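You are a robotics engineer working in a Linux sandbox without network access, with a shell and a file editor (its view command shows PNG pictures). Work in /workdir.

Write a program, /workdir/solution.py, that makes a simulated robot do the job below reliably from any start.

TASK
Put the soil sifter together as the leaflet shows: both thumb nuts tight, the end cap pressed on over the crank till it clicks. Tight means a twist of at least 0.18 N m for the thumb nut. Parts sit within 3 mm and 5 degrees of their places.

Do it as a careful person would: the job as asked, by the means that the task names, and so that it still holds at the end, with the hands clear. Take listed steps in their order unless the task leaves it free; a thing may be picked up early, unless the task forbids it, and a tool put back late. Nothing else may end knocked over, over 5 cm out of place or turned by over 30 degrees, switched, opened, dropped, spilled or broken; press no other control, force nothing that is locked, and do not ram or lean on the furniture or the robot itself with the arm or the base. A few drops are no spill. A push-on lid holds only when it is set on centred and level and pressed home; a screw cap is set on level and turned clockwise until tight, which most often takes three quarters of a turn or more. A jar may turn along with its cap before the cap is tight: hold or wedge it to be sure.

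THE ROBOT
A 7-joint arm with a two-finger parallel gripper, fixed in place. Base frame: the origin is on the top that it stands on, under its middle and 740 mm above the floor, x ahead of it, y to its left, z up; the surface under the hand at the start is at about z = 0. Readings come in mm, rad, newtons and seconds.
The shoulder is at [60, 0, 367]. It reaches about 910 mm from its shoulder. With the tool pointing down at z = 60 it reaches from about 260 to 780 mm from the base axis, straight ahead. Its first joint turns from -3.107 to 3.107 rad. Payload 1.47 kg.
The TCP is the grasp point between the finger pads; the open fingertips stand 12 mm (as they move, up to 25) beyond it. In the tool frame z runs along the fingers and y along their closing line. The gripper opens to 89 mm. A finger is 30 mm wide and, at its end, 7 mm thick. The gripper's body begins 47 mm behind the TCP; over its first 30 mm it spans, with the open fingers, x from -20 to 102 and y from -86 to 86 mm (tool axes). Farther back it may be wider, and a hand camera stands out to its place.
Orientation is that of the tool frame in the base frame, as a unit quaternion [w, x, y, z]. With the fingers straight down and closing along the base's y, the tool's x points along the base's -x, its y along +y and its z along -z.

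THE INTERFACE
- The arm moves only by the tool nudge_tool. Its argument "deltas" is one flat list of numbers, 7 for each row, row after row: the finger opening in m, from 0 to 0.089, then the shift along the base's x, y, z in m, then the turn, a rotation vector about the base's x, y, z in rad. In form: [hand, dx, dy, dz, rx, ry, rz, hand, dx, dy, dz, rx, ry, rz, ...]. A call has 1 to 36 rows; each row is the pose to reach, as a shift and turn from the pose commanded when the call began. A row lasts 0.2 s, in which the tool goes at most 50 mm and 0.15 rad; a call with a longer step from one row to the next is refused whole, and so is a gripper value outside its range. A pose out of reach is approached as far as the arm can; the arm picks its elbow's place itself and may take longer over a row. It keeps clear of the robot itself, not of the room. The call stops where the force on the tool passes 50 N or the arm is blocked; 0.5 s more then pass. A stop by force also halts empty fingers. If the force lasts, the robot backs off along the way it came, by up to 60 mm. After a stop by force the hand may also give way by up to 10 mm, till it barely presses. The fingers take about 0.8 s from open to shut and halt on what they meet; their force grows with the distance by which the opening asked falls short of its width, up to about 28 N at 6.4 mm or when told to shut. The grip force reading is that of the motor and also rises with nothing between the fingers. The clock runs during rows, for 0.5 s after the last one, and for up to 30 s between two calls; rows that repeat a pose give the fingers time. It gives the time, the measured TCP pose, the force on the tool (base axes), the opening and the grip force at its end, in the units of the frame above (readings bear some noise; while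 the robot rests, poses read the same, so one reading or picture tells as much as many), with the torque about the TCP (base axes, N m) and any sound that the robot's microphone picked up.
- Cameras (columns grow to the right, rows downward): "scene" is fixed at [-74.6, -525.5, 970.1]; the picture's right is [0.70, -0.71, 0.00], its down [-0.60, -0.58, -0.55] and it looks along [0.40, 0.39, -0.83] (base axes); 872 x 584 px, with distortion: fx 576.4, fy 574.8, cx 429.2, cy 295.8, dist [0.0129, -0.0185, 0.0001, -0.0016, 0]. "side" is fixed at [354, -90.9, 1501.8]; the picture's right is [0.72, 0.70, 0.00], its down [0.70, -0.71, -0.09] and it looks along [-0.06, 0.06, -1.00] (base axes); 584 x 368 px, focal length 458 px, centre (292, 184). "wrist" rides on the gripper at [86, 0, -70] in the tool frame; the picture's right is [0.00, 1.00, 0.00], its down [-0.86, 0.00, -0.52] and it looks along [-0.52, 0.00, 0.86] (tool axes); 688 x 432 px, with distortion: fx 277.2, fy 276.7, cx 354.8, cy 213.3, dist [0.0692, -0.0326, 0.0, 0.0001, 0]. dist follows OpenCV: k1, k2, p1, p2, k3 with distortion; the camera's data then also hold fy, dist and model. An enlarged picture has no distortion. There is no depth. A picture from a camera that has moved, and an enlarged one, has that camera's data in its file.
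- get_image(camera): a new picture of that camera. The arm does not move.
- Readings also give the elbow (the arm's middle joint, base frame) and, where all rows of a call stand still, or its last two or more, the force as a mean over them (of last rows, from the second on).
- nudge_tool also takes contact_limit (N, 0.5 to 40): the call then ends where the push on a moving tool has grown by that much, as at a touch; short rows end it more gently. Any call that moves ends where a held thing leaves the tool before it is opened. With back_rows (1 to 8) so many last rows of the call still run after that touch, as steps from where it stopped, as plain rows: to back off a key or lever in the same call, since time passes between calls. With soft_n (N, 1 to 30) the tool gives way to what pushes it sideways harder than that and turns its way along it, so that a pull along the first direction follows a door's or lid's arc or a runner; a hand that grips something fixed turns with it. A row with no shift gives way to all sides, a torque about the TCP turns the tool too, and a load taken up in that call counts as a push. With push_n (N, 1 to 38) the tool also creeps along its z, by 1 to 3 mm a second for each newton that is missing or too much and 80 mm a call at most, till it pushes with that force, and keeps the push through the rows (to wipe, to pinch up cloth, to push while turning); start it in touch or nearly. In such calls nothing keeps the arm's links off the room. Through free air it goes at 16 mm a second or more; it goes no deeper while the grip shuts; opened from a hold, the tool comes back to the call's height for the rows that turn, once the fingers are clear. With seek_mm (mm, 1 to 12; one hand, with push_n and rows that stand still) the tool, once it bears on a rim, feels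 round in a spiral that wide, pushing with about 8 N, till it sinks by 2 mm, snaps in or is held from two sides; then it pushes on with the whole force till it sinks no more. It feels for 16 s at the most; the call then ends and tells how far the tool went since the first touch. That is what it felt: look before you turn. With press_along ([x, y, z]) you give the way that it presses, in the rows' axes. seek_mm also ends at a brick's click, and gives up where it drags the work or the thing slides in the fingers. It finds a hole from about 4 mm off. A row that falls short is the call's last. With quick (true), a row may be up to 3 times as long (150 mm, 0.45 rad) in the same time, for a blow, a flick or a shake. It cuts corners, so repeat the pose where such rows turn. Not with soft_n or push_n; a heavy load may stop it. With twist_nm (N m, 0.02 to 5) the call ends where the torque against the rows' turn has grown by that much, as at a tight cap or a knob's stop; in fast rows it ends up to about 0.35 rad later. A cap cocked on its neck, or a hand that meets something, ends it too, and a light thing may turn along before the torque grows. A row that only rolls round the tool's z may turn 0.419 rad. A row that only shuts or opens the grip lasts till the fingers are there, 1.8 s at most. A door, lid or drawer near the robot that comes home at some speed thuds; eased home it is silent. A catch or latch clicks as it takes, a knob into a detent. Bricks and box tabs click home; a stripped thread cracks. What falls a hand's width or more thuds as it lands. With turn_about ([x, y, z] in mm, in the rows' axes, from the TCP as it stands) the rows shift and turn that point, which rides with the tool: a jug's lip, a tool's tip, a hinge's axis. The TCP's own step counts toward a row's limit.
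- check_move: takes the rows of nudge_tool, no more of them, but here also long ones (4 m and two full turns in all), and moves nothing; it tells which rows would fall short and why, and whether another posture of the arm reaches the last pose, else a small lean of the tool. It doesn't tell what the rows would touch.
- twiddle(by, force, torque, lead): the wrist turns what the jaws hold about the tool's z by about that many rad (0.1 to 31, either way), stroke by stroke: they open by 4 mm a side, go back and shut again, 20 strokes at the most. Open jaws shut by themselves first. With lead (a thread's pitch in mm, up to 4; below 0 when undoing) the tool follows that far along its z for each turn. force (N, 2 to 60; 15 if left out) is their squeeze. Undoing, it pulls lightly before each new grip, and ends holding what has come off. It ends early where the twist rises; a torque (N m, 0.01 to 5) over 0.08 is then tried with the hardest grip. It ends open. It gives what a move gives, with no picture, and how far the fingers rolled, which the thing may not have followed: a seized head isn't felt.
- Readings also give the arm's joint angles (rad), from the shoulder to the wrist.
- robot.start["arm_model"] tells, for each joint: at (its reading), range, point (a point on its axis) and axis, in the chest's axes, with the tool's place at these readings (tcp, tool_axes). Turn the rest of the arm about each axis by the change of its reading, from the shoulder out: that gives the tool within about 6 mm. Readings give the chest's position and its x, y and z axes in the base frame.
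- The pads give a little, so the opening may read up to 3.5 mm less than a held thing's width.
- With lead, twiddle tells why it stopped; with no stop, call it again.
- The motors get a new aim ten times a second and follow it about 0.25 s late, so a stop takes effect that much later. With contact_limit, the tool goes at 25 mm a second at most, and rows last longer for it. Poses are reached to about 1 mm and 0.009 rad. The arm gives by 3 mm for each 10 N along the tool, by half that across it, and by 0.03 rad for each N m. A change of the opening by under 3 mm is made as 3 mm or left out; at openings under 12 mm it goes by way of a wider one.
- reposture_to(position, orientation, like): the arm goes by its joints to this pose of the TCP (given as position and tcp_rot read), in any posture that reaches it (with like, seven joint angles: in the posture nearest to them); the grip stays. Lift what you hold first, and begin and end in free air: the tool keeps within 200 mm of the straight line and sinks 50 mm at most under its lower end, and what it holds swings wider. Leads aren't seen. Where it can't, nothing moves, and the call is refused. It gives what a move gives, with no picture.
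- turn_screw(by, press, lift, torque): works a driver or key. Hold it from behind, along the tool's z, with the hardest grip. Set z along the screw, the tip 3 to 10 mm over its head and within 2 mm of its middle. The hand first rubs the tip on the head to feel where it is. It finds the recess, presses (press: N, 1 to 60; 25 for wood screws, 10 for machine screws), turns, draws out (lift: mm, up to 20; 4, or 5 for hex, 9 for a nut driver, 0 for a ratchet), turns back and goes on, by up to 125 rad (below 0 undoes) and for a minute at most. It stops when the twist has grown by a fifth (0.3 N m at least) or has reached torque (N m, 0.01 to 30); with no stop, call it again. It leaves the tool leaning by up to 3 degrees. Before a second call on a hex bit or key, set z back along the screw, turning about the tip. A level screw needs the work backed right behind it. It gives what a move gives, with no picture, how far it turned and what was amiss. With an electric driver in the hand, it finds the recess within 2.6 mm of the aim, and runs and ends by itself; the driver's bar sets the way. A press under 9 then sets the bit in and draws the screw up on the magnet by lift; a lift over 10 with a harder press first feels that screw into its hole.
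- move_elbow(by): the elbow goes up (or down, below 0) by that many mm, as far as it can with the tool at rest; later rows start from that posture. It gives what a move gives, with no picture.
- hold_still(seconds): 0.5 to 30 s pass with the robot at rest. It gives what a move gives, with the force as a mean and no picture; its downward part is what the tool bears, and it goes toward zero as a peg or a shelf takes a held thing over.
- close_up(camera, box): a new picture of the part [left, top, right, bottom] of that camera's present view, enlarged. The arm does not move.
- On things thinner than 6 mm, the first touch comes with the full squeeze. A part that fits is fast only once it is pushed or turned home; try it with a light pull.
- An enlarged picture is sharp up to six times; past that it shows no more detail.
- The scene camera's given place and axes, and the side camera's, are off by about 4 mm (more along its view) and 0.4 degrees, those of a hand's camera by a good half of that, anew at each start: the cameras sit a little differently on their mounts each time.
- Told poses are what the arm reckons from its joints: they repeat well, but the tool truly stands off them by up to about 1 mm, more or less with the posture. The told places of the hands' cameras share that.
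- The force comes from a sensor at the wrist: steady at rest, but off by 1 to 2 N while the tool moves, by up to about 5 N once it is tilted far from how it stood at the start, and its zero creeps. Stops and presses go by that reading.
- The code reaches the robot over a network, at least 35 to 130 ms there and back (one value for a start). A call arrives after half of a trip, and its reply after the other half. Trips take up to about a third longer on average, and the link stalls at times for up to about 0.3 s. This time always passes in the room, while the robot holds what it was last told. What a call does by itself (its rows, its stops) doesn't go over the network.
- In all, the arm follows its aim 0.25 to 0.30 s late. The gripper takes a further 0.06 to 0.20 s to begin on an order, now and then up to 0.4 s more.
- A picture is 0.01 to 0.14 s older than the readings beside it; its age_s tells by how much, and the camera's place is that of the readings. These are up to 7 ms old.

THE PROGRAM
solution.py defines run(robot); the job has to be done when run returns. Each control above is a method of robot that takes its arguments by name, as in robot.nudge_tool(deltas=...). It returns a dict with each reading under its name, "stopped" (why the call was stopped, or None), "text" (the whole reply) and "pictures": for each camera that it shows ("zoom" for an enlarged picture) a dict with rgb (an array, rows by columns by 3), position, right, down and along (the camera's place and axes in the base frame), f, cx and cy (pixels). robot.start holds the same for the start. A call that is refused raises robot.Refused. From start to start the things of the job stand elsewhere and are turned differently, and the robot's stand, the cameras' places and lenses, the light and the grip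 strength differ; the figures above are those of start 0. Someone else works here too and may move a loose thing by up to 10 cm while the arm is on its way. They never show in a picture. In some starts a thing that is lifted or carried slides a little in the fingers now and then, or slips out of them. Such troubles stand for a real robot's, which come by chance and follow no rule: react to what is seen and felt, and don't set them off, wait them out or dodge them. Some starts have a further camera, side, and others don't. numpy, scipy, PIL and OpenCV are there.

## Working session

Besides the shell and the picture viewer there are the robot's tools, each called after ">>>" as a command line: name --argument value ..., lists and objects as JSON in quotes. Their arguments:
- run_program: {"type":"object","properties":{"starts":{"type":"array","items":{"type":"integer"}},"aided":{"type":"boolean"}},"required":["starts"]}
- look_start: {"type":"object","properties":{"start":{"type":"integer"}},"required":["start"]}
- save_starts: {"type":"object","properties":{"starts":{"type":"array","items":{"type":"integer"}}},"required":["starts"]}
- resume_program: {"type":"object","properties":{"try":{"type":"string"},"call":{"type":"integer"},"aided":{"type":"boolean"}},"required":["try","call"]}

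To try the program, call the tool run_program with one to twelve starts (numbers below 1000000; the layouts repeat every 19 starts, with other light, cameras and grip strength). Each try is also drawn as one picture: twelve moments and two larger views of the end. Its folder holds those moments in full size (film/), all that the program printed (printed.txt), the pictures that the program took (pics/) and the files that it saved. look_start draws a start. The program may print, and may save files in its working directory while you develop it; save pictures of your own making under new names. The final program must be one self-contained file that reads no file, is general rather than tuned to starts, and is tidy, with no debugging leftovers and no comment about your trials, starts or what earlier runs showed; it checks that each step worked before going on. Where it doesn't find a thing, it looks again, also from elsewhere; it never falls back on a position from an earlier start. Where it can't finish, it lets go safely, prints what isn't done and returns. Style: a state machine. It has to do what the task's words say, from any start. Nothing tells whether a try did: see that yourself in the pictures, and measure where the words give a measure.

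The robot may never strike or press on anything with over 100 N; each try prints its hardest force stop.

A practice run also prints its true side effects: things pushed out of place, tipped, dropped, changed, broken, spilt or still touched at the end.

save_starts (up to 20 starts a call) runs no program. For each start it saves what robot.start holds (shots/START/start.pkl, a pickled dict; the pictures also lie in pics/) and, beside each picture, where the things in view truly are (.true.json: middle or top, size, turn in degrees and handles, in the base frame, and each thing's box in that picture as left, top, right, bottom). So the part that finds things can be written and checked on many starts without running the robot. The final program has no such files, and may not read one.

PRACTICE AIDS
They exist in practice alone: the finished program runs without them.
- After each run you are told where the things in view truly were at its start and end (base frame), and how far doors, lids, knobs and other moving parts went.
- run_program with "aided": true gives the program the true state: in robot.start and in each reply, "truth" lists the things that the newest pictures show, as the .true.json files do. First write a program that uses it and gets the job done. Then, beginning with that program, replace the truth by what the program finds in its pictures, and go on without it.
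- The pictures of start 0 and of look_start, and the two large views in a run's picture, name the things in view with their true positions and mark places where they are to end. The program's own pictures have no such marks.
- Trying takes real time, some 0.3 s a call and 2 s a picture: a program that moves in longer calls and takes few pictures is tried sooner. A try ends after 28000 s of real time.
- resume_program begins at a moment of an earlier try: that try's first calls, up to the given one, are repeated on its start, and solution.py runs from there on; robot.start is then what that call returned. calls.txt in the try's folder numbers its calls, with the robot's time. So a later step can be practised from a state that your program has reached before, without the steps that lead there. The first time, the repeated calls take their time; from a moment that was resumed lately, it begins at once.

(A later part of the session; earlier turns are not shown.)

```bash
cd /workdir && ls -la . src dev && wc -l src/*.py
```

```text
.:
total 84
drwxr-xr-x  8 agent agent  4096 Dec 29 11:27 .
drwxr-xr-x 22 root  root   4096 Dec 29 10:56 ..
drwxr-xr-x  2 agent agent  4096 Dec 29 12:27 dev
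drwxr-xr-x  2 agent agent  4096 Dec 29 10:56 pics
drwxr-xr-x 38 agent agent  4096 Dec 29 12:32 runs
drwxr-xr-x 22 agent agent  4096 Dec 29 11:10 shots
-rw-r--r--  1 agent agent 48825 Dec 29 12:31 solution.py
drwxr-xr-x  2 agent agent  4096 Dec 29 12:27 src
drwxr-xr-x  3 agent agent  4096 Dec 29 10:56 start0

dev:
total 140
drwxr-xr-x 2 agent agent  4096 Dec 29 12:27 .
drwxr-xr-x 8 agent agent  4096 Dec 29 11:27 ..
-rw-r--r-- 1 agent agent  6546 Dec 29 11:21 base.py
-rw-r--r-- 1 agent agent  2674 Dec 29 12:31 col1.py
-rw-r--r-- 1 agent agent 12995 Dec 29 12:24 d_arm_old.py
-rw-r--r-- 1 agent agent  2913 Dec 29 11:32 dims.pkl
-rw-r--r-- 1 agent agent  5270 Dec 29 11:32 dims.py
-rw-r--r-- 1 agent agent   559 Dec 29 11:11 ex1.py
-rw-r--r-- 1 agent agent   981 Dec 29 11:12 ex2.py
-rw-r--r-- 1 agent agent  1154 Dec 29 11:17 ex3.py
-rw-r--r-- 1 agent agent  1846 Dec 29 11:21 ex4.py
-rw-r--r-- 1 agent agent  2657 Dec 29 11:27 ex5.py
-rw-r--r-- 1 agent agent  4867 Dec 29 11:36 ex6.py
-rw-r--r-- 1 agent agent  5830 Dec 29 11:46 ex7.py
-rw-r--r-- 1 agent agent  4640 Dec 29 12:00 exhead.py
-rw-r--r-- 1 agent agent    75 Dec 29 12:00 extail.py
-rw-r--r-- 1 agent agent   653 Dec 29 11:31 lib.py
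-rwxr-xr-x 1 agent agent   105 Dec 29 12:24 mk.sh
-rw-r--r-- 1 agent agent   711 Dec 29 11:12 mont.py
-rw-r--r-- 1 agent agent   700 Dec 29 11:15 pic.py
-rw-r--r-- 1 agent agent   425 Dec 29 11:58 showlog.py
-rw-r--r-- 1 agent agent   337 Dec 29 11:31 t1.py
-rw-r--r-- 1 agent agent  1698 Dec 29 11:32 t2.py
-rw-r--r-- 1 agent agent   329 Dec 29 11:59 t3.py
-rw-r--r-- 1 agent agent   742 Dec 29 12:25 t4.py
-rw-r--r-- 1 agent agent   559 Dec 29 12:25 t5.py
-rw-r--r-- 1 agent agent   413 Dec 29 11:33 tr.py

src:
total 64
drwxr-xr-x 2 agent agent  4096 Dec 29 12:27 .
drwxr-xr-x 8 agent agent  4096 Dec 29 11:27 ..
-rw-r--r-- 1 agent agent  5268 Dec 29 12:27 a_geom.py
-rw-r--r-- 1 agent agent  3709 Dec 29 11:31 b_shape.py
-rw-r--r-- 1 agent agent 10432 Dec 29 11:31 c_vision.py
-rw-r--r-- 1 agent agent 16724 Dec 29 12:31 d_arm.py
-rw-r--r-- 1 agent agent  6354 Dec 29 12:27 e_parts.py
-rw-r--r-- 1 agent agent  3664 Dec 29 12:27 f_eye.py
  179 src/a_geom.py
   92 src/b_shape.py
  185 src/c_vision.py
  345 src/d_arm.py
  115 src/e_parts.py
   63 src/f_eye.py
  979 total
```

```bash
cd /workdir && cat src/a_geom.py src/b_shape.py
```

```text
"""Assembles the soil sifter: drum, mesh, paddle, bridge, two thumb nuts, crank and end cap.

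Parts are found by their colour, and their poses are fitted to the edges in the hand camera's
pictures. A part that lies tipped or far away is first stood up on a free spot. Lengths are in mm,
angles in rad, and poses are 4 x 4 matrices in the base frame.
"""
import itertools
import math

import cv2
import numpy as np
from scipy.spatial import ConvexHull
from scipy.spatial.transform import Rotation

PI = math.pi
X, Y, Z = np.eye(3)


class Setback(Exception):
    """A step did not work out; the state machine looks again and repeats it."""


# ---------------------------------------------------------------- geometry

def pose(rot=None, at=(0, 0, 0)):
    matrix = np.eye(4)
    if rot is not None:
        matrix[:3, :3] = rot
    matrix[:3, 3] = at
    return matrix


def shift(x=0.0, y=0.0, z=0.0):
    return pose(at=(x, y, z))


def inverse(matrix):
    rot = matrix[:3, :3].T
    return pose(rot, -rot @ matrix[:3, 3])


def apply(matrix, points):
    return np.asarray(points, float) @ matrix[:3, :3].T + matrix[:3, 3]


def turn(vector):
    return cv2.Rodrigues(np.asarray(vector, float))[0]


def turn_vector(rot):
    return Rotation.from_matrix(rot).as_rotvec()


def about_z(angle):
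    rot = np.zeros(np.shape(angle) + (3, 3))
    rot[..., 0, 0] = rot[..., 1, 1] = np.cos(angle)
    rot[..., 1, 0], rot[..., 0, 1], rot[..., 2, 2] = np.sin(angle), -np.sin(angle), 1
    return rot


def about_y(angle):
    rot = np.zeros(np.shape(angle) + (3, 3))
    rot[..., 0, 0] = rot[..., 2, 2] = np.cos(angle)
    rot[..., 0, 2], rot[..., 2, 0], rot[..., 1, 1] = np.sin(angle), -np.sin(angle), 1
    return rot


def spin(angle):
    return pose(about_z(angle))


def wrap(angle, period=2 * PI):
    return (angle + period / 2) % period - period / 2


def norm(vector):
    return float(np.linalg.norm(vector))


def unit(vector):
    return np.asarray(vector, float) / max(norm(vector), 1e-9)


def heading(vector):
    return math.atan2(vector[1], vector[0])


def direction(angle):
    return np.array([math.cos(angle), math.sin(angle), 0.0])


def angle_between(a, b):
    return math.acos(np.clip(unit(a) @ unit(b), -1, 1))


def tilt(matrix):
    return angle_between(matrix[:3, 2], Z)


def swing(a, b):
    """The shortest turn that takes direction a to direction b."""
    axis = np.cross(a, b)
    return turn(unit(axis if norm(axis) > 1e-9 else np.cross(a, [0.6, 0.8, 0])) * angle_between(a, b))


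def levelled(matrix):
    return pose(swing(matrix[:3, 2], Z) @ matrix[:3, :3], matrix[:3, 3])


def blend(a, b, share):
    rot = turn(share * turn_vector(b[:3, :3] @ a[:3, :3].T)) @ a[:3, :3]
    return pose(rot, a[:3, 3] + share * (b[:3, 3] - a[:3, 3]))


def gap(a, b):
    """Distance and angle between two poses."""
    return norm(a[:3, 3] - b[:3, 3]), norm(turn_vector(a[:3, :3] @ b[:3, :3].T))


def reading_pose(reading):
    w, x, y, z = reading["tcp_rot"]
    return pose(Rotation.from_quat([x, y, z, w]).as_matrix(), reading["position"])


class Box:
    """A solid for collision checks."""

    def __init__(self, size, place):
        self.half, self.place = np.asarray(size, float) / 2, place
        self.reach = norm(self.half)

    def moved(self, matrix):
        return Box(2 * self.half, matrix @ self.place)

    def distance(self, points):
        over = np.abs((points - self.place[:3, 3]) @ self.place[:3, :3]) - self.half
        return np.linalg.norm(np.maximum(over, 0), axis=-1) + np.minimum(over.max(-1), 0)


class Tube:
    """A hollow or, with no inner radius, a full cylinder for collision checks."""

    def __init__(self, inner, outer, height, place):
        self.inner, self.outer, self.height, self.place = inner, outer, height, place
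        self.reach = math.hypot(outer, height / 2)

    def moved(self, matrix):
        return Tube(self.inner, self.outer, self.height, matrix @ self.place)

    def distance(self, points):
        local = (points - self.place[:3, 3]) @ self.place[:3, :3]
        radius = np.hypot(local[..., 0], local[..., 1])
        side = np.maximum(radius - self.outer, self.inner - radius) if self.inner else radius - self.outer
        end = np.abs(local[..., 2]) - self.height / 2
        return np.hypot(np.maximum(side, 0), np.maximum(end, 0)) + np.minimum(np.maximum(side, end), 0)


def box(xs, ys, zs):
    return Box([np.ptp(xs), np.ptp(ys), np.ptp(zs)], shift(np.mean(xs), np.mean(ys), np.mean(zs)))


def tube(inner, outer, zs, x=0.0, y=0.0):
    return Tube(inner, outer, np.ptp(zs), shift(x, y, np.mean(zs)))


def clearance(balls, solids, limit=80.0):
    """The least gap, up to limit, between balls (x, y, z, radius) and solids, along the last row axis."""
    least = np.full(balls.shape[:-2], limit)
    flat = balls.reshape(-1, 4)
    middle = (flat[:, :3].min(0) + flat[:, :3].max(0)) / 2
    reach = (np.linalg.norm(flat[:, :3] - middle, axis=1) + flat[:, 3]).max() + limit
    for solid in solids:
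        if norm(solid.place[:3, 3] - middle) < reach + solid.reach:
            least = np.minimum(least, (solid.distance(balls[..., :3]) - balls[..., 3]).min(-1))
    return least


def carry(matrix, balls):
    return np.c_[apply(matrix, balls[:, :3]), balls[:, 3]]


# ---------------------------------------------------------------- shapes

class Shape:
    """A surface of flat four-cornered faces, with the edges that a camera may see of it."""

    def __init__(self, faces=(), edges=(), sides=(), creased=()):
        self.faces = np.reshape(faces, (-1, 4, 3)).astype(float)
        self.edges = np.reshape(edges, (-1, 2, 3)).astype(float)
        self.sides = np.reshape(sides, (-1, 2, 3)).astype(float)
        self.creased = np.array(creased, bool).ravel()

    def __add__(self, other):
        return Shape(*(np.concatenate([getattr(self, k), getattr(other, k)]) for k in ("faces", "edges", "sides", "creased")))

    def moved(self, matrix):
        return Shape(apply(matrix, self.faces), apply(matrix, self.edges), self.sides @ matrix[:3, :3].T, self.creased)

    def bare(self):
        """The same surface as a mere screen, without edges."""
        return Shape(self.faces)


def normals(faces):
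    out = np.cross(faces[..., 2, :] - faces[..., 0, :], faces[..., 3, :] - faces[..., 1, :])
    return out / np.maximum(np.linalg.norm(out, axis=-1, keepdims=True), 1e-12)


def loft(rings):
    """The surface through rings of points; each runs anticlockwise, and they rise on the outer side."""
    rings = np.asarray(rings, float)
    onward = np.roll(rings, -1, 1)
    faces = np.stack([rings[:-1], onward[:-1], onward[1:], rings[1:]], 2)
    out = normals(faces)
    edges = np.concatenate([np.stack([rings[1:-1], onward[1:-1]], 2), np.stack([rings[:-1], rings[1:]], 2)])
    sides = np.concatenate([np.stack([out[:-1], out[1:]], 2), np.stack([np.roll(out, 1, 1), out], 2)])
    return Shape(faces, edges, sides, (sides[..., 0, :] * sides[..., 1, :]).sum(-1) < 0.85)


def circle(radius, count=32):
    angles = np.arange(count) * 2 * PI / count
    return radius * np.c_[np.cos(angles), np.sin(angles)]


def at_height(outline, z):
    return np.c_[outline, np.full(len(outline), z)]


def lathe(profile, count=32, x=0.0):
    """A turned surface; the profile of (radius, height) runs outward below and inward on top."""
    return loft([at_height(circle(r, count) + (x, 0), z) for r, z in profile])


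def prism(outline, low, high):
    outline = np.asarray(outline, float)
    middle = np.tile(outline.mean(0), (len(outline), 1))
    return loft([at_height(middle, low), at_height(outline, low), at_height(outline, high), at_height(middle, high)])


def oblong(xs, ys):
    return np.array([(xs[0], ys[0]), (xs[1], ys[0]), (xs[1], ys[1]), (xs[0], ys[1])], float)


def block(xs, ys, zs):
    return prism(oblong(xs, ys), *zs)


def mouth(outline, z, facing):
    """The rim of a hole in a face that looks up (1) or down (-1)."""
    points = at_height(outline, z)
    return Shape((), np.stack([points, np.roll(points, -1, 0)], 1), np.tile(facing * Z, (len(points), 2, 1)), [True] * len(points))


def slab(a, b, thickness, low, high):
    """An upright plate between two points of the plane."""
    a, b = np.asarray(a, float), np.asarray(b, float)
    across = unit([a[1] - b[1], b[0] - a[0]]) * thickness / 2
    return prism([a - across, b - across, b + across, a + across], low, high)


def repeated(shape, count):
    return sum((shape.moved(spin(2 * PI * i / count)) for i in range(1, count)), shape)


def finger_shape(opening):
    """A screen, a little too large, for what the fingers hide from the hand camera."""
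    tip, inner = fingertip(opening), opening / 2
    finger = (block((-16, 16), (inner - 0.2, inner + 8.5), (tip - 42, tip + 0.6))
              + block((-10, 10), (inner + 7, inner + 15), (tip - 44, tip - 7))
              + block((-16, 16), (inner - 6, inner + 22), (tip - 70, tip - 37)))
    return repeated(finger, 2).bare()
```

```bash
cd /workdir && cat src/c_vision.py src/e_parts.py src/f_eye.py
```

```text
# ---------------------------------------------------------------- seeing

class View:
    """A picture without distortion and the place from which it was taken."""

    def __init__(self, picture, mount=None, screen=None):
        axes = np.stack([picture["right"], picture["down"], picture["along"]], 1)
        self.told = pose(Rotation.from_matrix(axes).as_matrix(), picture["position"])
        self.camera = self.told if mount is None else self.told @ mount
        self.focal, self.centre = picture["f"], np.array([picture["cx"], picture["cy"]]) - 0.5
        self.rgb = picture["rgb"]
        self.size = np.array(self.rgb.shape[1::-1])
        self.screen = screen or Shape()
        self.tone = np.log(cv2.GaussianBlur(self.rgb.astype(np.float32), (0, 0), 0.8) + 25)

    def local(self, points):
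        return (points - self.camera[:3, 3]) @ self.camera[:3, :3]

    def pixels(self, local):
        return self.focal * local[..., :2] / np.maximum(local[..., 2:], 1.0) + self.centre

    def project(self, points):
        return self.pixels(self.local(points))

    def ray(self, pixel):
        flat = (np.asarray(pixel, float) - self.centre) / self.focal
        return np.concatenate([flat, np.ones(flat.shape[:-1] + (1,))], -1) @ self.camera[:3, :3].T

    def on_level(self, pixel, z):
        ray = self.ray(pixel)
        return self.camera[:3, 3] + ray * (z - self.camera[2, 3]) / np.minimum(ray[..., 2:], -1e-6)

    def shows(self, pixels, border=0):
        return ((pixels > border) & (pixels < self.size - 1 - border)).all(-1)

    def grain(self, point):
        """Millimetres to a pixel at a point."""
        return max(self.local(point)[2], 1.0) / self.focal

    def facing(self, faces):
        local = self.local(faces)
        return local[((normals(local) * local[:, 0]).sum(1) < 0) & (local[..., 2].min(1) > 5)]

    def silhouette(self, shape):
        mask = np.zeros(self.rgb.shape[:2], np.uint8)
        for corners in np.clip(self.pixels(self.facing(shape.faces)) * 8, -1e6, 1e6).astype(np.int32):
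            cv2.fillConvexPoly(mask, corners, 1, cv2.LINE_8, 3)
        return mask > 0

    def hidden(self, points, faces):
        """Which points lie behind any of the faces."""
        local, faces = self.local(points), self.facing(faces)
        spots, corners = self.pixels(local).astype(np.float32), self.pixels(faces).astype(np.float32)
        low, high = corners.min(1), corners.max(1)
        u, v = spots[:, :1], spots[:, 1:]
        point, face = np.nonzero((u >= low[:, 0]) & (u <= high[:, 0]) & (v >= low[:, 1]) & (v <= high[:, 1]))
        rim, to_spot = (np.roll(corners, -1, 1) - corners)[face], spots[point, None] - corners[face]
        inside = (rim[..., 0] * to_spot[..., 1] - rim[..., 1] * to_spot[..., 0] <= 1e-3).all(1)
        point, face = point[inside], face[inside]
        out = normals(faces)[face]
        share = (out * faces[face, 0]).sum(1) / np.minimum((out * local[point]).sum(1), -1e-9)
        behind = np.zeros(len(points), bool)
        behind[point[(1 - share) * local[point, 2] > 0.6]] = True
        return behind

    def outline(self, shape, others, most):
        """Points on the visible edges of a shape: their places, edges, shares along them and picture normals."""
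        front = ((self.camera[:3, 3] - shape.edges.mean(1))[:, None] * shape.sides).sum(-1) > 0
        ends = self.local(shape.edges)
        live = np.nonzero(((front[:, 0] != front[:, 1]) | (shape.creased & front.any(1))) & (ends[..., 2].min(1) > 5))[0]
        ends = self.pixels(ends[live])
        run = ends[:, 1] - ends[:, 0]
        length = np.linalg.norm(run, axis=1) + 1e-9
        weight = np.minimum(length, 900) * (self.shows(ends, -100).any(1) | (length > 200))
        total = np.cumsum(np.r_[0, weight])
        marks = np.arange(0.5, total[-1], max(3.0, total[-1] / most))
        slot = np.searchsorted(total, marks) - 1
        edge, share = live[slot], (marks - total[slot]) / weight[slot]
        points = shape.edges[edge, 0] + share[:, None] * (shape.edges[edge, 1] - shape.edges[edge, 0])
        across = np.c_[-run[slot, 1], run[slot, 0]] / length[slot, None]
        keep = np.nonzero(self.shows(self.project(points), 5))[0]
        keep = keep[~self.hidden(points[keep], np.concatenate([shape.faces, others.faces, self.screen.faces]))]
        return points[keep], edge[keep], share[keep], across[keep]

    def steps(self, pixels, across, reach, count=4):
        """The strongest steps of tone along each normal: their offsets in pixels and their weights."""
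        offsets = np.arange(-reach - 2, reach + 3, dtype=np.float32)
        line = pixels[:, None] + offsets[:, None] * across[:, None]
        along = np.c_[across[:, 1], -across[:, 0]][:, None]
        lanes = [cv2.remap(self.tone, (line + k * along).astype(np.float32), None, cv2.INTER_LINEAR,
                           borderMode=cv2.BORDER_REPLICATE) for k in (-2, 0, 2)]
        tone = sum(lanes) / 3
        slope = np.linalg.norm(tone[:, 2:] - tone[:, :-2], axis=-1) / 2
        sideways = np.linalg.norm(lanes[2] - lanes[0], axis=-1)[:, 2:-2] / 4
        left, middle, right = slope[:, :-2], slope[:, 1:-1], slope[:, 2:]
        strength = np.where((middle > left) & (middle >= right), np.maximum(middle - 1.5 * sideways - 0.004, 0), 0)
        fine = offsets[2:-2] + 0.5 * (left - right) / np.minimum(left - 2 * middle + right, -1e-9)
        best = np.argsort(-strength * (1 - 0.5 * (offsets[2:-2] / reach) ** 2), axis=1)[:, :count]
        strength = np.take_along_axis(strength, best, 1)
        return np.clip(np.take_along_axis(fine, best, 1), -reach - 1, reach + 1), strength / (strength + 0.025)


class Match:
    """The edge points of a posed shape in one view, with the picture's steps near them."""

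    def __init__(self, view, shape, place, others, reach, most):
        points, self.edge, self.share, self.across = view.outline(shape.moved(place), others, most)
        self.view, self.points = view, apply(inverse(place), points)
        self.grain = view.grain(points.mean(0)) if len(points) else 1.0
        if len(points):
            pixels = view.project(points)
            offsets, self.weights = view.steps(pixels, self.across, int(np.clip(reach / self.grain, 3, 60)))
            self.marks = offsets + (pixels * self.across).sum(1)[:, None]

    def misses(self, place):
        return self.marks - (self.view.project(apply(place, self.points)) * self.across).sum(1)[:, None]

    def pull(self, place, spread):
        """For each point: the miss in mm, its weight, and its slope against a shift of the point."""
        misses = self.misses(place)
        belief = self.weights * np.exp(-0.5 * (misses / max(spread / self.grain, 0.8)) ** 2)
        total = belief.sum(1)
        local = self.view.local(apply(place, self.points))
        slope = np.c_[self.across, -(self.across * local[:, :2]).sum(1) / local[:, 2]] * self.view.focal / local[:, 2:]
        return self.grain * (belief * misses).sum(1) / (total + 1e-9), total / (total + 0.25), self.grain * slope

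    def support(self, place):
        return (np.minimum(1, 2 * self.weights) * np.exp(-0.5 * (self.misses(place) / max(0.3 / self.grain, 1.1)) ** 2)).max(1)


def fit(shape, place, views, reaches=(6, 3, 1.5), slack=(20, 20, 20, 1, 1, 1), others=None, most=500, pivot=None, axes=None):
    """Moves a shape until its edges lie on those of the pictures; gives its pose and the share of edges that agree.

    slack tells how far it may shift (mm) and turn (rad) about the pivot, along the given axes.
    """
    others, begin = others or Shape(), place
    pivot = shape.faces.mean((0, 1)) if pivot is None else pivot
    axes = np.eye(3) if axes is None else axes
    frame = np.kron(np.eye(2), axes)
    stiffness = frame @ np.diag(1 / np.square(slack)) @ frame.T
    for reach in reaches:
        matches = [Match(view, shape, place, others, reach, most) for view in views]
        matches = [match for match in matches if len(match.points) > 5]
        if not matches:
            return place, 0.0
        for spread in reach * np.array([0.6, 0.45, 0.35, 0.25, 0.18, 0.13]):
            middle = apply(place, pivot)
            drift = np.r_[middle - apply(begin, pivot), turn_vector(place[:3, :3] @ begin[:3, :3].T)]
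            matrix, vector = stiffness.copy(), -stiffness @ drift
            for match in matches:
                miss, weight, slope = match.pull(place, spread)
                slope = slope @ match.view.camera[:3, :3].T
                rows = np.c_[slope, np.cross(apply(place, match.points) - middle, slope)]
                weight = weight * min(1.0, 150 / len(weight)) / (0.5 + spread) ** 2
                matrix += rows.T @ (rows * weight[:, None])
                vector += rows.T @ (weight * miss)
            step = np.linalg.solve(matrix, vector)
            place = shift(*(middle + step[:3])) @ pose(turn(step[3:])) @ shift(*-middle) @ place
    return place, float(np.concatenate([match.support(place) for match in matches]).mean())


def calibrate(shape, place, views, mount):
    """Finds how the hand camera truly sits, from views of a shape that stands on the table."""
    stiffness = np.diag(1 / np.square([30, 30, 0.3, 0.002, 0.002, 1, 3, 3, 3, 0.006, 0.006, 0.006]))
    total = np.zeros(12)
    for reach in (8, 5, 3, 2, 1.2):
        matches = [Match(view, shape, place, Shape(), reach, 700) for view in views]
        for spread in reach * np.array([0.6, 0.45, 0.35, 0.25, 0.18, 0.13]):
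            matrix, vector = stiffness.copy(), -stiffness @ total
            for match in (m for m in matches if len(m.points) > 5):
                miss, weight, slope = match.pull(place, spread)
                points, outer = apply(place, match.points), slope @ match.view.camera[:3, :3].T
                rows = np.c_[outer, np.cross(points - place[:3, 3], outer), -slope, -np.cross(match.view.local(points), slope)]
                weight = weight * min(1.0, 100 / len(weight)) / (0.5 + spread) ** 2
                matrix += rows.T @ (rows * weight[:, None])
                vector += rows.T @ (weight * miss)
            step = np.linalg.solve(matrix, vector)
            total += step
            place = pose(turn(step[3:6]) @ place[:3, :3], place[:3, 3] + step[:3])
            mount = mount @ pose(turn(step[9:]), step[6:9])
            for view in views:
                view.camera = view.told @ mount
    return place, mount


# ---------------------------------------------------------------- the sifter's parts

STUD = 94.3
BLADE = np.array([(15.7, 0.0), (33.3, 3.1), (50.8, 12.4), (63.2, 26.4)])
AROUND = np.arange(24) * PI / 12


class Site:
    """Where the pads may take a part: its width, the heights of the faces, and the closing headings."""

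    def __init__(self, width, heights, headings=AROUND, x=0.0):
        self.width, self.heights, self.headings, self.x = width, heights, np.asarray(headings), x


class Kind:
    """A part as the leaflet shows it, with its origin at the bottom of its axis.

    spot is the middle of what shows its colour, folds its symmetry, and rests the directions that may
    point up when it lies about. The first site is the one to hold it by when it is put in.
    """

    def __init__(self, name, colour, shape, solids, folds, spot, rests=(Z,), sites=(), seat=0.0):
        self.name, self.colour, self.shape, self.solids, self.folds = name, colour, shape, solids, folds
        self.spot, self.rests, self.sites, self.seat = np.array(spot, float), [unit(up) for up in rests], sites, seat
        points = np.concatenate([shape.edges[:, 0] + share * (shape.edges[:, 1] - shape.edges[:, 0])
                                 for share in np.linspace(0, 1, 12)])
        self.corners = points[ConvexHull(points).vertices]
        self.middle = (points.min(0) + points.max(0)) / 2
        self.radius = float(np.linalg.norm(self.corners - self.middle, axis=1).max())
        cells = np.unique(np.round(points / max(5.0, self.radius / 6)), axis=0, return_index=True)[1]
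        self.balls = np.c_[points[cells], np.zeros(len(cells))]


def stand_kind():
    post = (block((STUD - 8.2, STUD + 8.2), (-11.6, 11.6), (8.4, 118))
            + lathe([(4, 118), (4, 135), (3, 136), (0, 136)], 20, STUD))
    shape = (block((-110, 110), (-80, 80), (0, 8.4)) + repeated(post, 2)
             + lathe([(79, 8.4), (79, 68), (75.4, 68), (75.4, 8.4), (70, 8.4)], 64))
    solids = [box((-110, 110), (-80, 80), (0, 8.4)), tube(75, 79, (0, 68))]
    for x in (-STUD, STUD):
        solids += [box((x - 8.5, x + 8.5), (-12, 12), (0, 118)), tube(0, 4, (118, 136), x)]
    return Kind("stand", "green", shape, solids, 2, (0, 0, 35))


def drum_kind():
    shape = (lathe([(67.2, 13), (67.2, 0), (72, 0), (72, 6), (79, 6), (79, 10), (75.5, 10), (75.5, 52), (72.3, 52),
                    (72.3, 13), (67.2, 13), (67.2, 12)], 64)
             + repeated(block((-3.75, 3.75), (11, 68), (7.4, 12.6)), 3)
             + lathe([(0, 7.3), (12.1, 7.3), (12.1, 13), (6, 13), (6, 44.2), (4.7, 45.5), (0, 45.5)]))
    solids = [tube(72, 75.5, (0, 52)), tube(0, 79, (6, 13)), tube(0, 6, (13, 45.5))]
    return Kind("drum", "steel", shape, solids, 3, (0, 0, 52), sites=[Site(12, (17, 44))], seat=58)


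def mesh_kind():
    shape = (lathe([(64.9, 0), (71, 0), (71, 4.5), (64.9, 4.5), (64.9, 0)], 64)
             + lathe([(12.1, 2), (12.1, 20), (6.3, 20), (6.3, 5)]))
    solids = [tube(0, 71, (0, 4)), tube(0, 12, (0, 20))]
    return Kind("mesh", "blue", shape, solids, 0, (0, 0, 4), sites=[Site(24, (7, 20))], seat=71)


def paddle_kind():
    blade = sum((slab(a, b, 3, 0, 17.7) for a, b in zip(BLADE, BLADE[1:])), Shape())
    shape = (repeated(blade, 2) + block((-4.55, 4.55), (-4.55, 4.55), (59, 76))
             + lathe([(6.55, 21), (6.55, 14.4), (8, 12.9), (12.5, 12.9), (12.5, 37), (6.55, 37), (6.55, 57.8), (5.3, 59), (0, 59)])
             + lathe([(3.5, 76), (3.5, 85.2), (2.7, 86), (0, 86)], 20))
    solids = [tube(0, 12.5, (13, 37)), tube(0, 6.5, (37, 59)), box((-4.5, 4.5), (-4.5, 4.5), (59, 86))]
    for (a, b), side in itertools.product(zip(np.vstack([(10, 0), BLADE]), BLADE), (0, PI)):
        solids.append(Box((norm(b - a), 3, 17.7), spin(side) @ pose(about_z(heading(b - a)), (*(a + b) / 2, 8.85))))
    sites = [Site(9, (60.5, 76), AROUND[::6]), Site(13, (39, 58), AROUND + 0.13), Site(25, (20, 37), AROUND + 0.13)]
    return Kind("paddle", "red", shape, solids, 2, (0, 0, 15), (Z, direction(1.967)), sites, seat=78)


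def bridge_kind():
    bend = circle(6, 16)
    corners = [bend[np.arange(4 * i, 4 * i + 5) % 16] + np.multiply(signs, (104, 8))
               for i, signs in enumerate([(1, 1), (-1, 1), (-1, -1), (1, -1)])]
    shape = prism(np.vstack(corners), 0, 10)
    for x, radius in ((0, 6.95), (STUD, 4.4), (-STUD, 4.4)):
        shape = shape + mouth(circle(radius) + (x, 0), 10, 1)
    return Kind("bridge", "green", shape, [box((-110, 110), (-14, 14), (0, 10))], 2, (0, 0, 7),
                sites=[Site(28, (-2, 10), (PI / 2, -PI / 2))], seat=118)


def crank_kind():
    hole = oblong((-4.95, 4.95), (-4.95, 4.95))
    shape = (block((-10.9, 10.9), (-10.9, 10.9), (0, 17)) + mouth(hole, 17, 1) + mouth(hole, 0, -1)
             + block((10.9, 66), (-6.3, 6.3), (7.7, 15.4))
             + lathe([(0, 15.3), (7.7, 15.3), (10.5, 19.1), (10.5, 43.9), (7, 48), (0, 48)], 32, 57.3))
    solids = [box((-11, 11), (-11, 11), (0, 17)), box((11, 66), (-6.3, 6.3), (7.7, 15.4)), tube(0, 10.5, (15, 48), 57.3)]
    sites = [Site(22, (2.5, 17), (PI / 2, -PI / 2)), Site(21, (20, 44), x=57.3)]
    return Kind("crank", "brown", shape, solids, 1, (57.3, 0, 32), ((-0.14, 0, 1), Y, -Y, (0.55, 0, -1)), sites, seat=137)


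def nut_kind():
    angles = np.radians([30 * rib + offset for rib in range(12) for offset in (-10, -5, 5, 10)])
    rays = np.c_[np.cos(angles), np.sin(angles)]
    ribs = rays * np.tile([13.6, 14.6, 14.6, 13.6], 12)[:, None]
    shape = loft([at_height(outline, z) for outline, z in [
        (4.3 * rays, 3), (4.3 * rays, 0.6), (4.8 * rays, 0), (8 * rays, 0), (8 * rays, 4), (ribs, 4), (ribs, 16),
        (4.15 * rays, 16), (4.15 * rays, 13)]])
    solids = [tube(0, 14.5, (4, 16)), tube(0, 8, (0, 4))]
    rests = (Z, (0.5, 0, 1), (1, 0, 0.9), X, (0.5, 0, -1), -Z)
    return Kind("thumb nut", "black", shape, solids, 12, (0, 0, 10), rests, [Site(29, (3, 16))], seat=128)


def cap_kind():
    shape = lathe([(3.9, 8), (3.9, 0.9), (5, 0), (10, 0), (10, 13), (7, 16), (0, 16)])
    rests = (Z, (0.6, 0, 1), X, (0.6, 0, -1), -Z)
    return Kind("end cap", "yellow", shape, [tube(0, 10, (0, 16))], 0, (0, 0, 8), rests, [Site(20, (3, 13))], seat=155)


STAND, DRUM, MESH, PADDLE = stand_kind(), drum_kind(), mesh_kind(), paddle_kind()
BRIDGE, NUT, CRANK, CAP = bridge_kind(), nut_kind(), crank_kind(), cap_kind()


# ---------------------------------------------------------------- the hand camera

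DOWN = np.diag([1.0, -1.0, -1.0])
GLANCES = ((-0.7, 0.0), (-0.45, 0.0), (-0.7, -0.35), (0.0, 0.4), (0.55, 0.8), (0.75, 1.0))


class Eye:
    """Aims the hand camera and takes enlarged pictures with it."""

    def __init__(self, robot, arm):
        self.robot, self.arm = robot, arm
        self.lens = robot.start["pictures"]["wrist"]
        self.on_tool = inverse(arm.tool) @ View(self.lens).told
        self.mount = np.eye(4)

    def shoot(self, point=None, radius=0.0):
        """A picture of a ball of the room, or of the whole view."""
        size = np.array(self.lens["rgb"].shape[1::-1], float)
        middle, half = size / 2, size / 2
        if point is not None:
            local = apply(inverse(self.arm.tool @ self.on_tool), point)
            flat, (k1, k2) = local[:2] / local[2], self.lens["dist"][:2]
            half = size / 2 * np.clip(2 * radius * self.lens["f"] * (1 + flat @ flat) / local[2] / size[1], 1 / 6, 1)
            pixel = self.lens["f"] * flat * (1 + k1 * (flat @ flat) + k2 * (flat @ flat) ** 2) + (self.lens["cx"], self.lens["cy"])
            middle = np.clip(pixel, half, size - half)
        reply = self.robot.close_up(camera="wrist", box=np.r_[middle - half, middle + half].tolist())
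        return View(reply["pictures"]["zoom"], self.mount, finger_shape(self.arm.opening).moved(self.arm.tool))

    def station(self, point, distance, side, slant, pitch):
        """The tool pose whose camera, on the given side of the hand, sees a point at a slant from the vertical."""
        rot = about_z(side) @ about_y(-pitch) @ DOWN
        sight = math.sin(slant) * direction(side) - math.cos(slant) * Z
        return pose(rot, point - distance * sight - rot @ self.on_tool[:3, 3])

    def vantages(self, planner, point, distance, earlier, screens):
        """Yields tool poses with a free sight of a point, from other directions than the earlier views."""
        outward, ranked = heading(point - SHOULDER), []
        for side, (slant, pitch), stretch in itertools.product(outward + AROUND[::2] + 0.2, GLANCES, (1, 1.35)):
            tool = self.station(point, distance * stretch, side, slant, pitch)
            camera = (tool @ self.on_tool)[:3, 3]
            apart = min([angle_between(camera - point, view.camera[:3, 3] - point) for view in earlier], default=PI)
            way, twist = gap(tool, self.arm.tool)
            cost = way / 400 + twist / 2 + abs(pitch) + 3 * (stretch - 1) + 8 * max(0.0, 0.85 - apart)
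            ranked.append((cost + max(0.0, abs(wrap(side - outward)) - 1.8), tool, camera))
        found = []
        for cost, tool, camera in sorted(ranked, key=lambda entry: entry[0]):
            while found and found[0][0] < cost + 0.6:
                yield found.pop(0)[1]
            if planner.hand_gap(tool) > 22:
                sight = np.c_[np.linspace(point, camera, 24)[2:], np.zeros(22)]
                effort = planner.effort(tool) + max(0.0, 12 - float(clearance(sight, screens + PEDESTAL + COLUMN))) / 3
                if effort < math.inf:
                    found = sorted(found + [(cost + effort, tool)], key=lambda entry: entry[0])
        yield from (tool for _, tool in found)

    def visit(self, planner, point, radius, earlier=(), screens=()):
        """Goes to look at a ball of the room from a new direction."""
        for tool in itertools.islice(self.vantages(planner, point, 165 + radius, earlier, list(screens)), 4):
            if self.arm.travel(planner, tool):
                return self.shoot(point, radius)
        raise Setback("found no place to look from")
```

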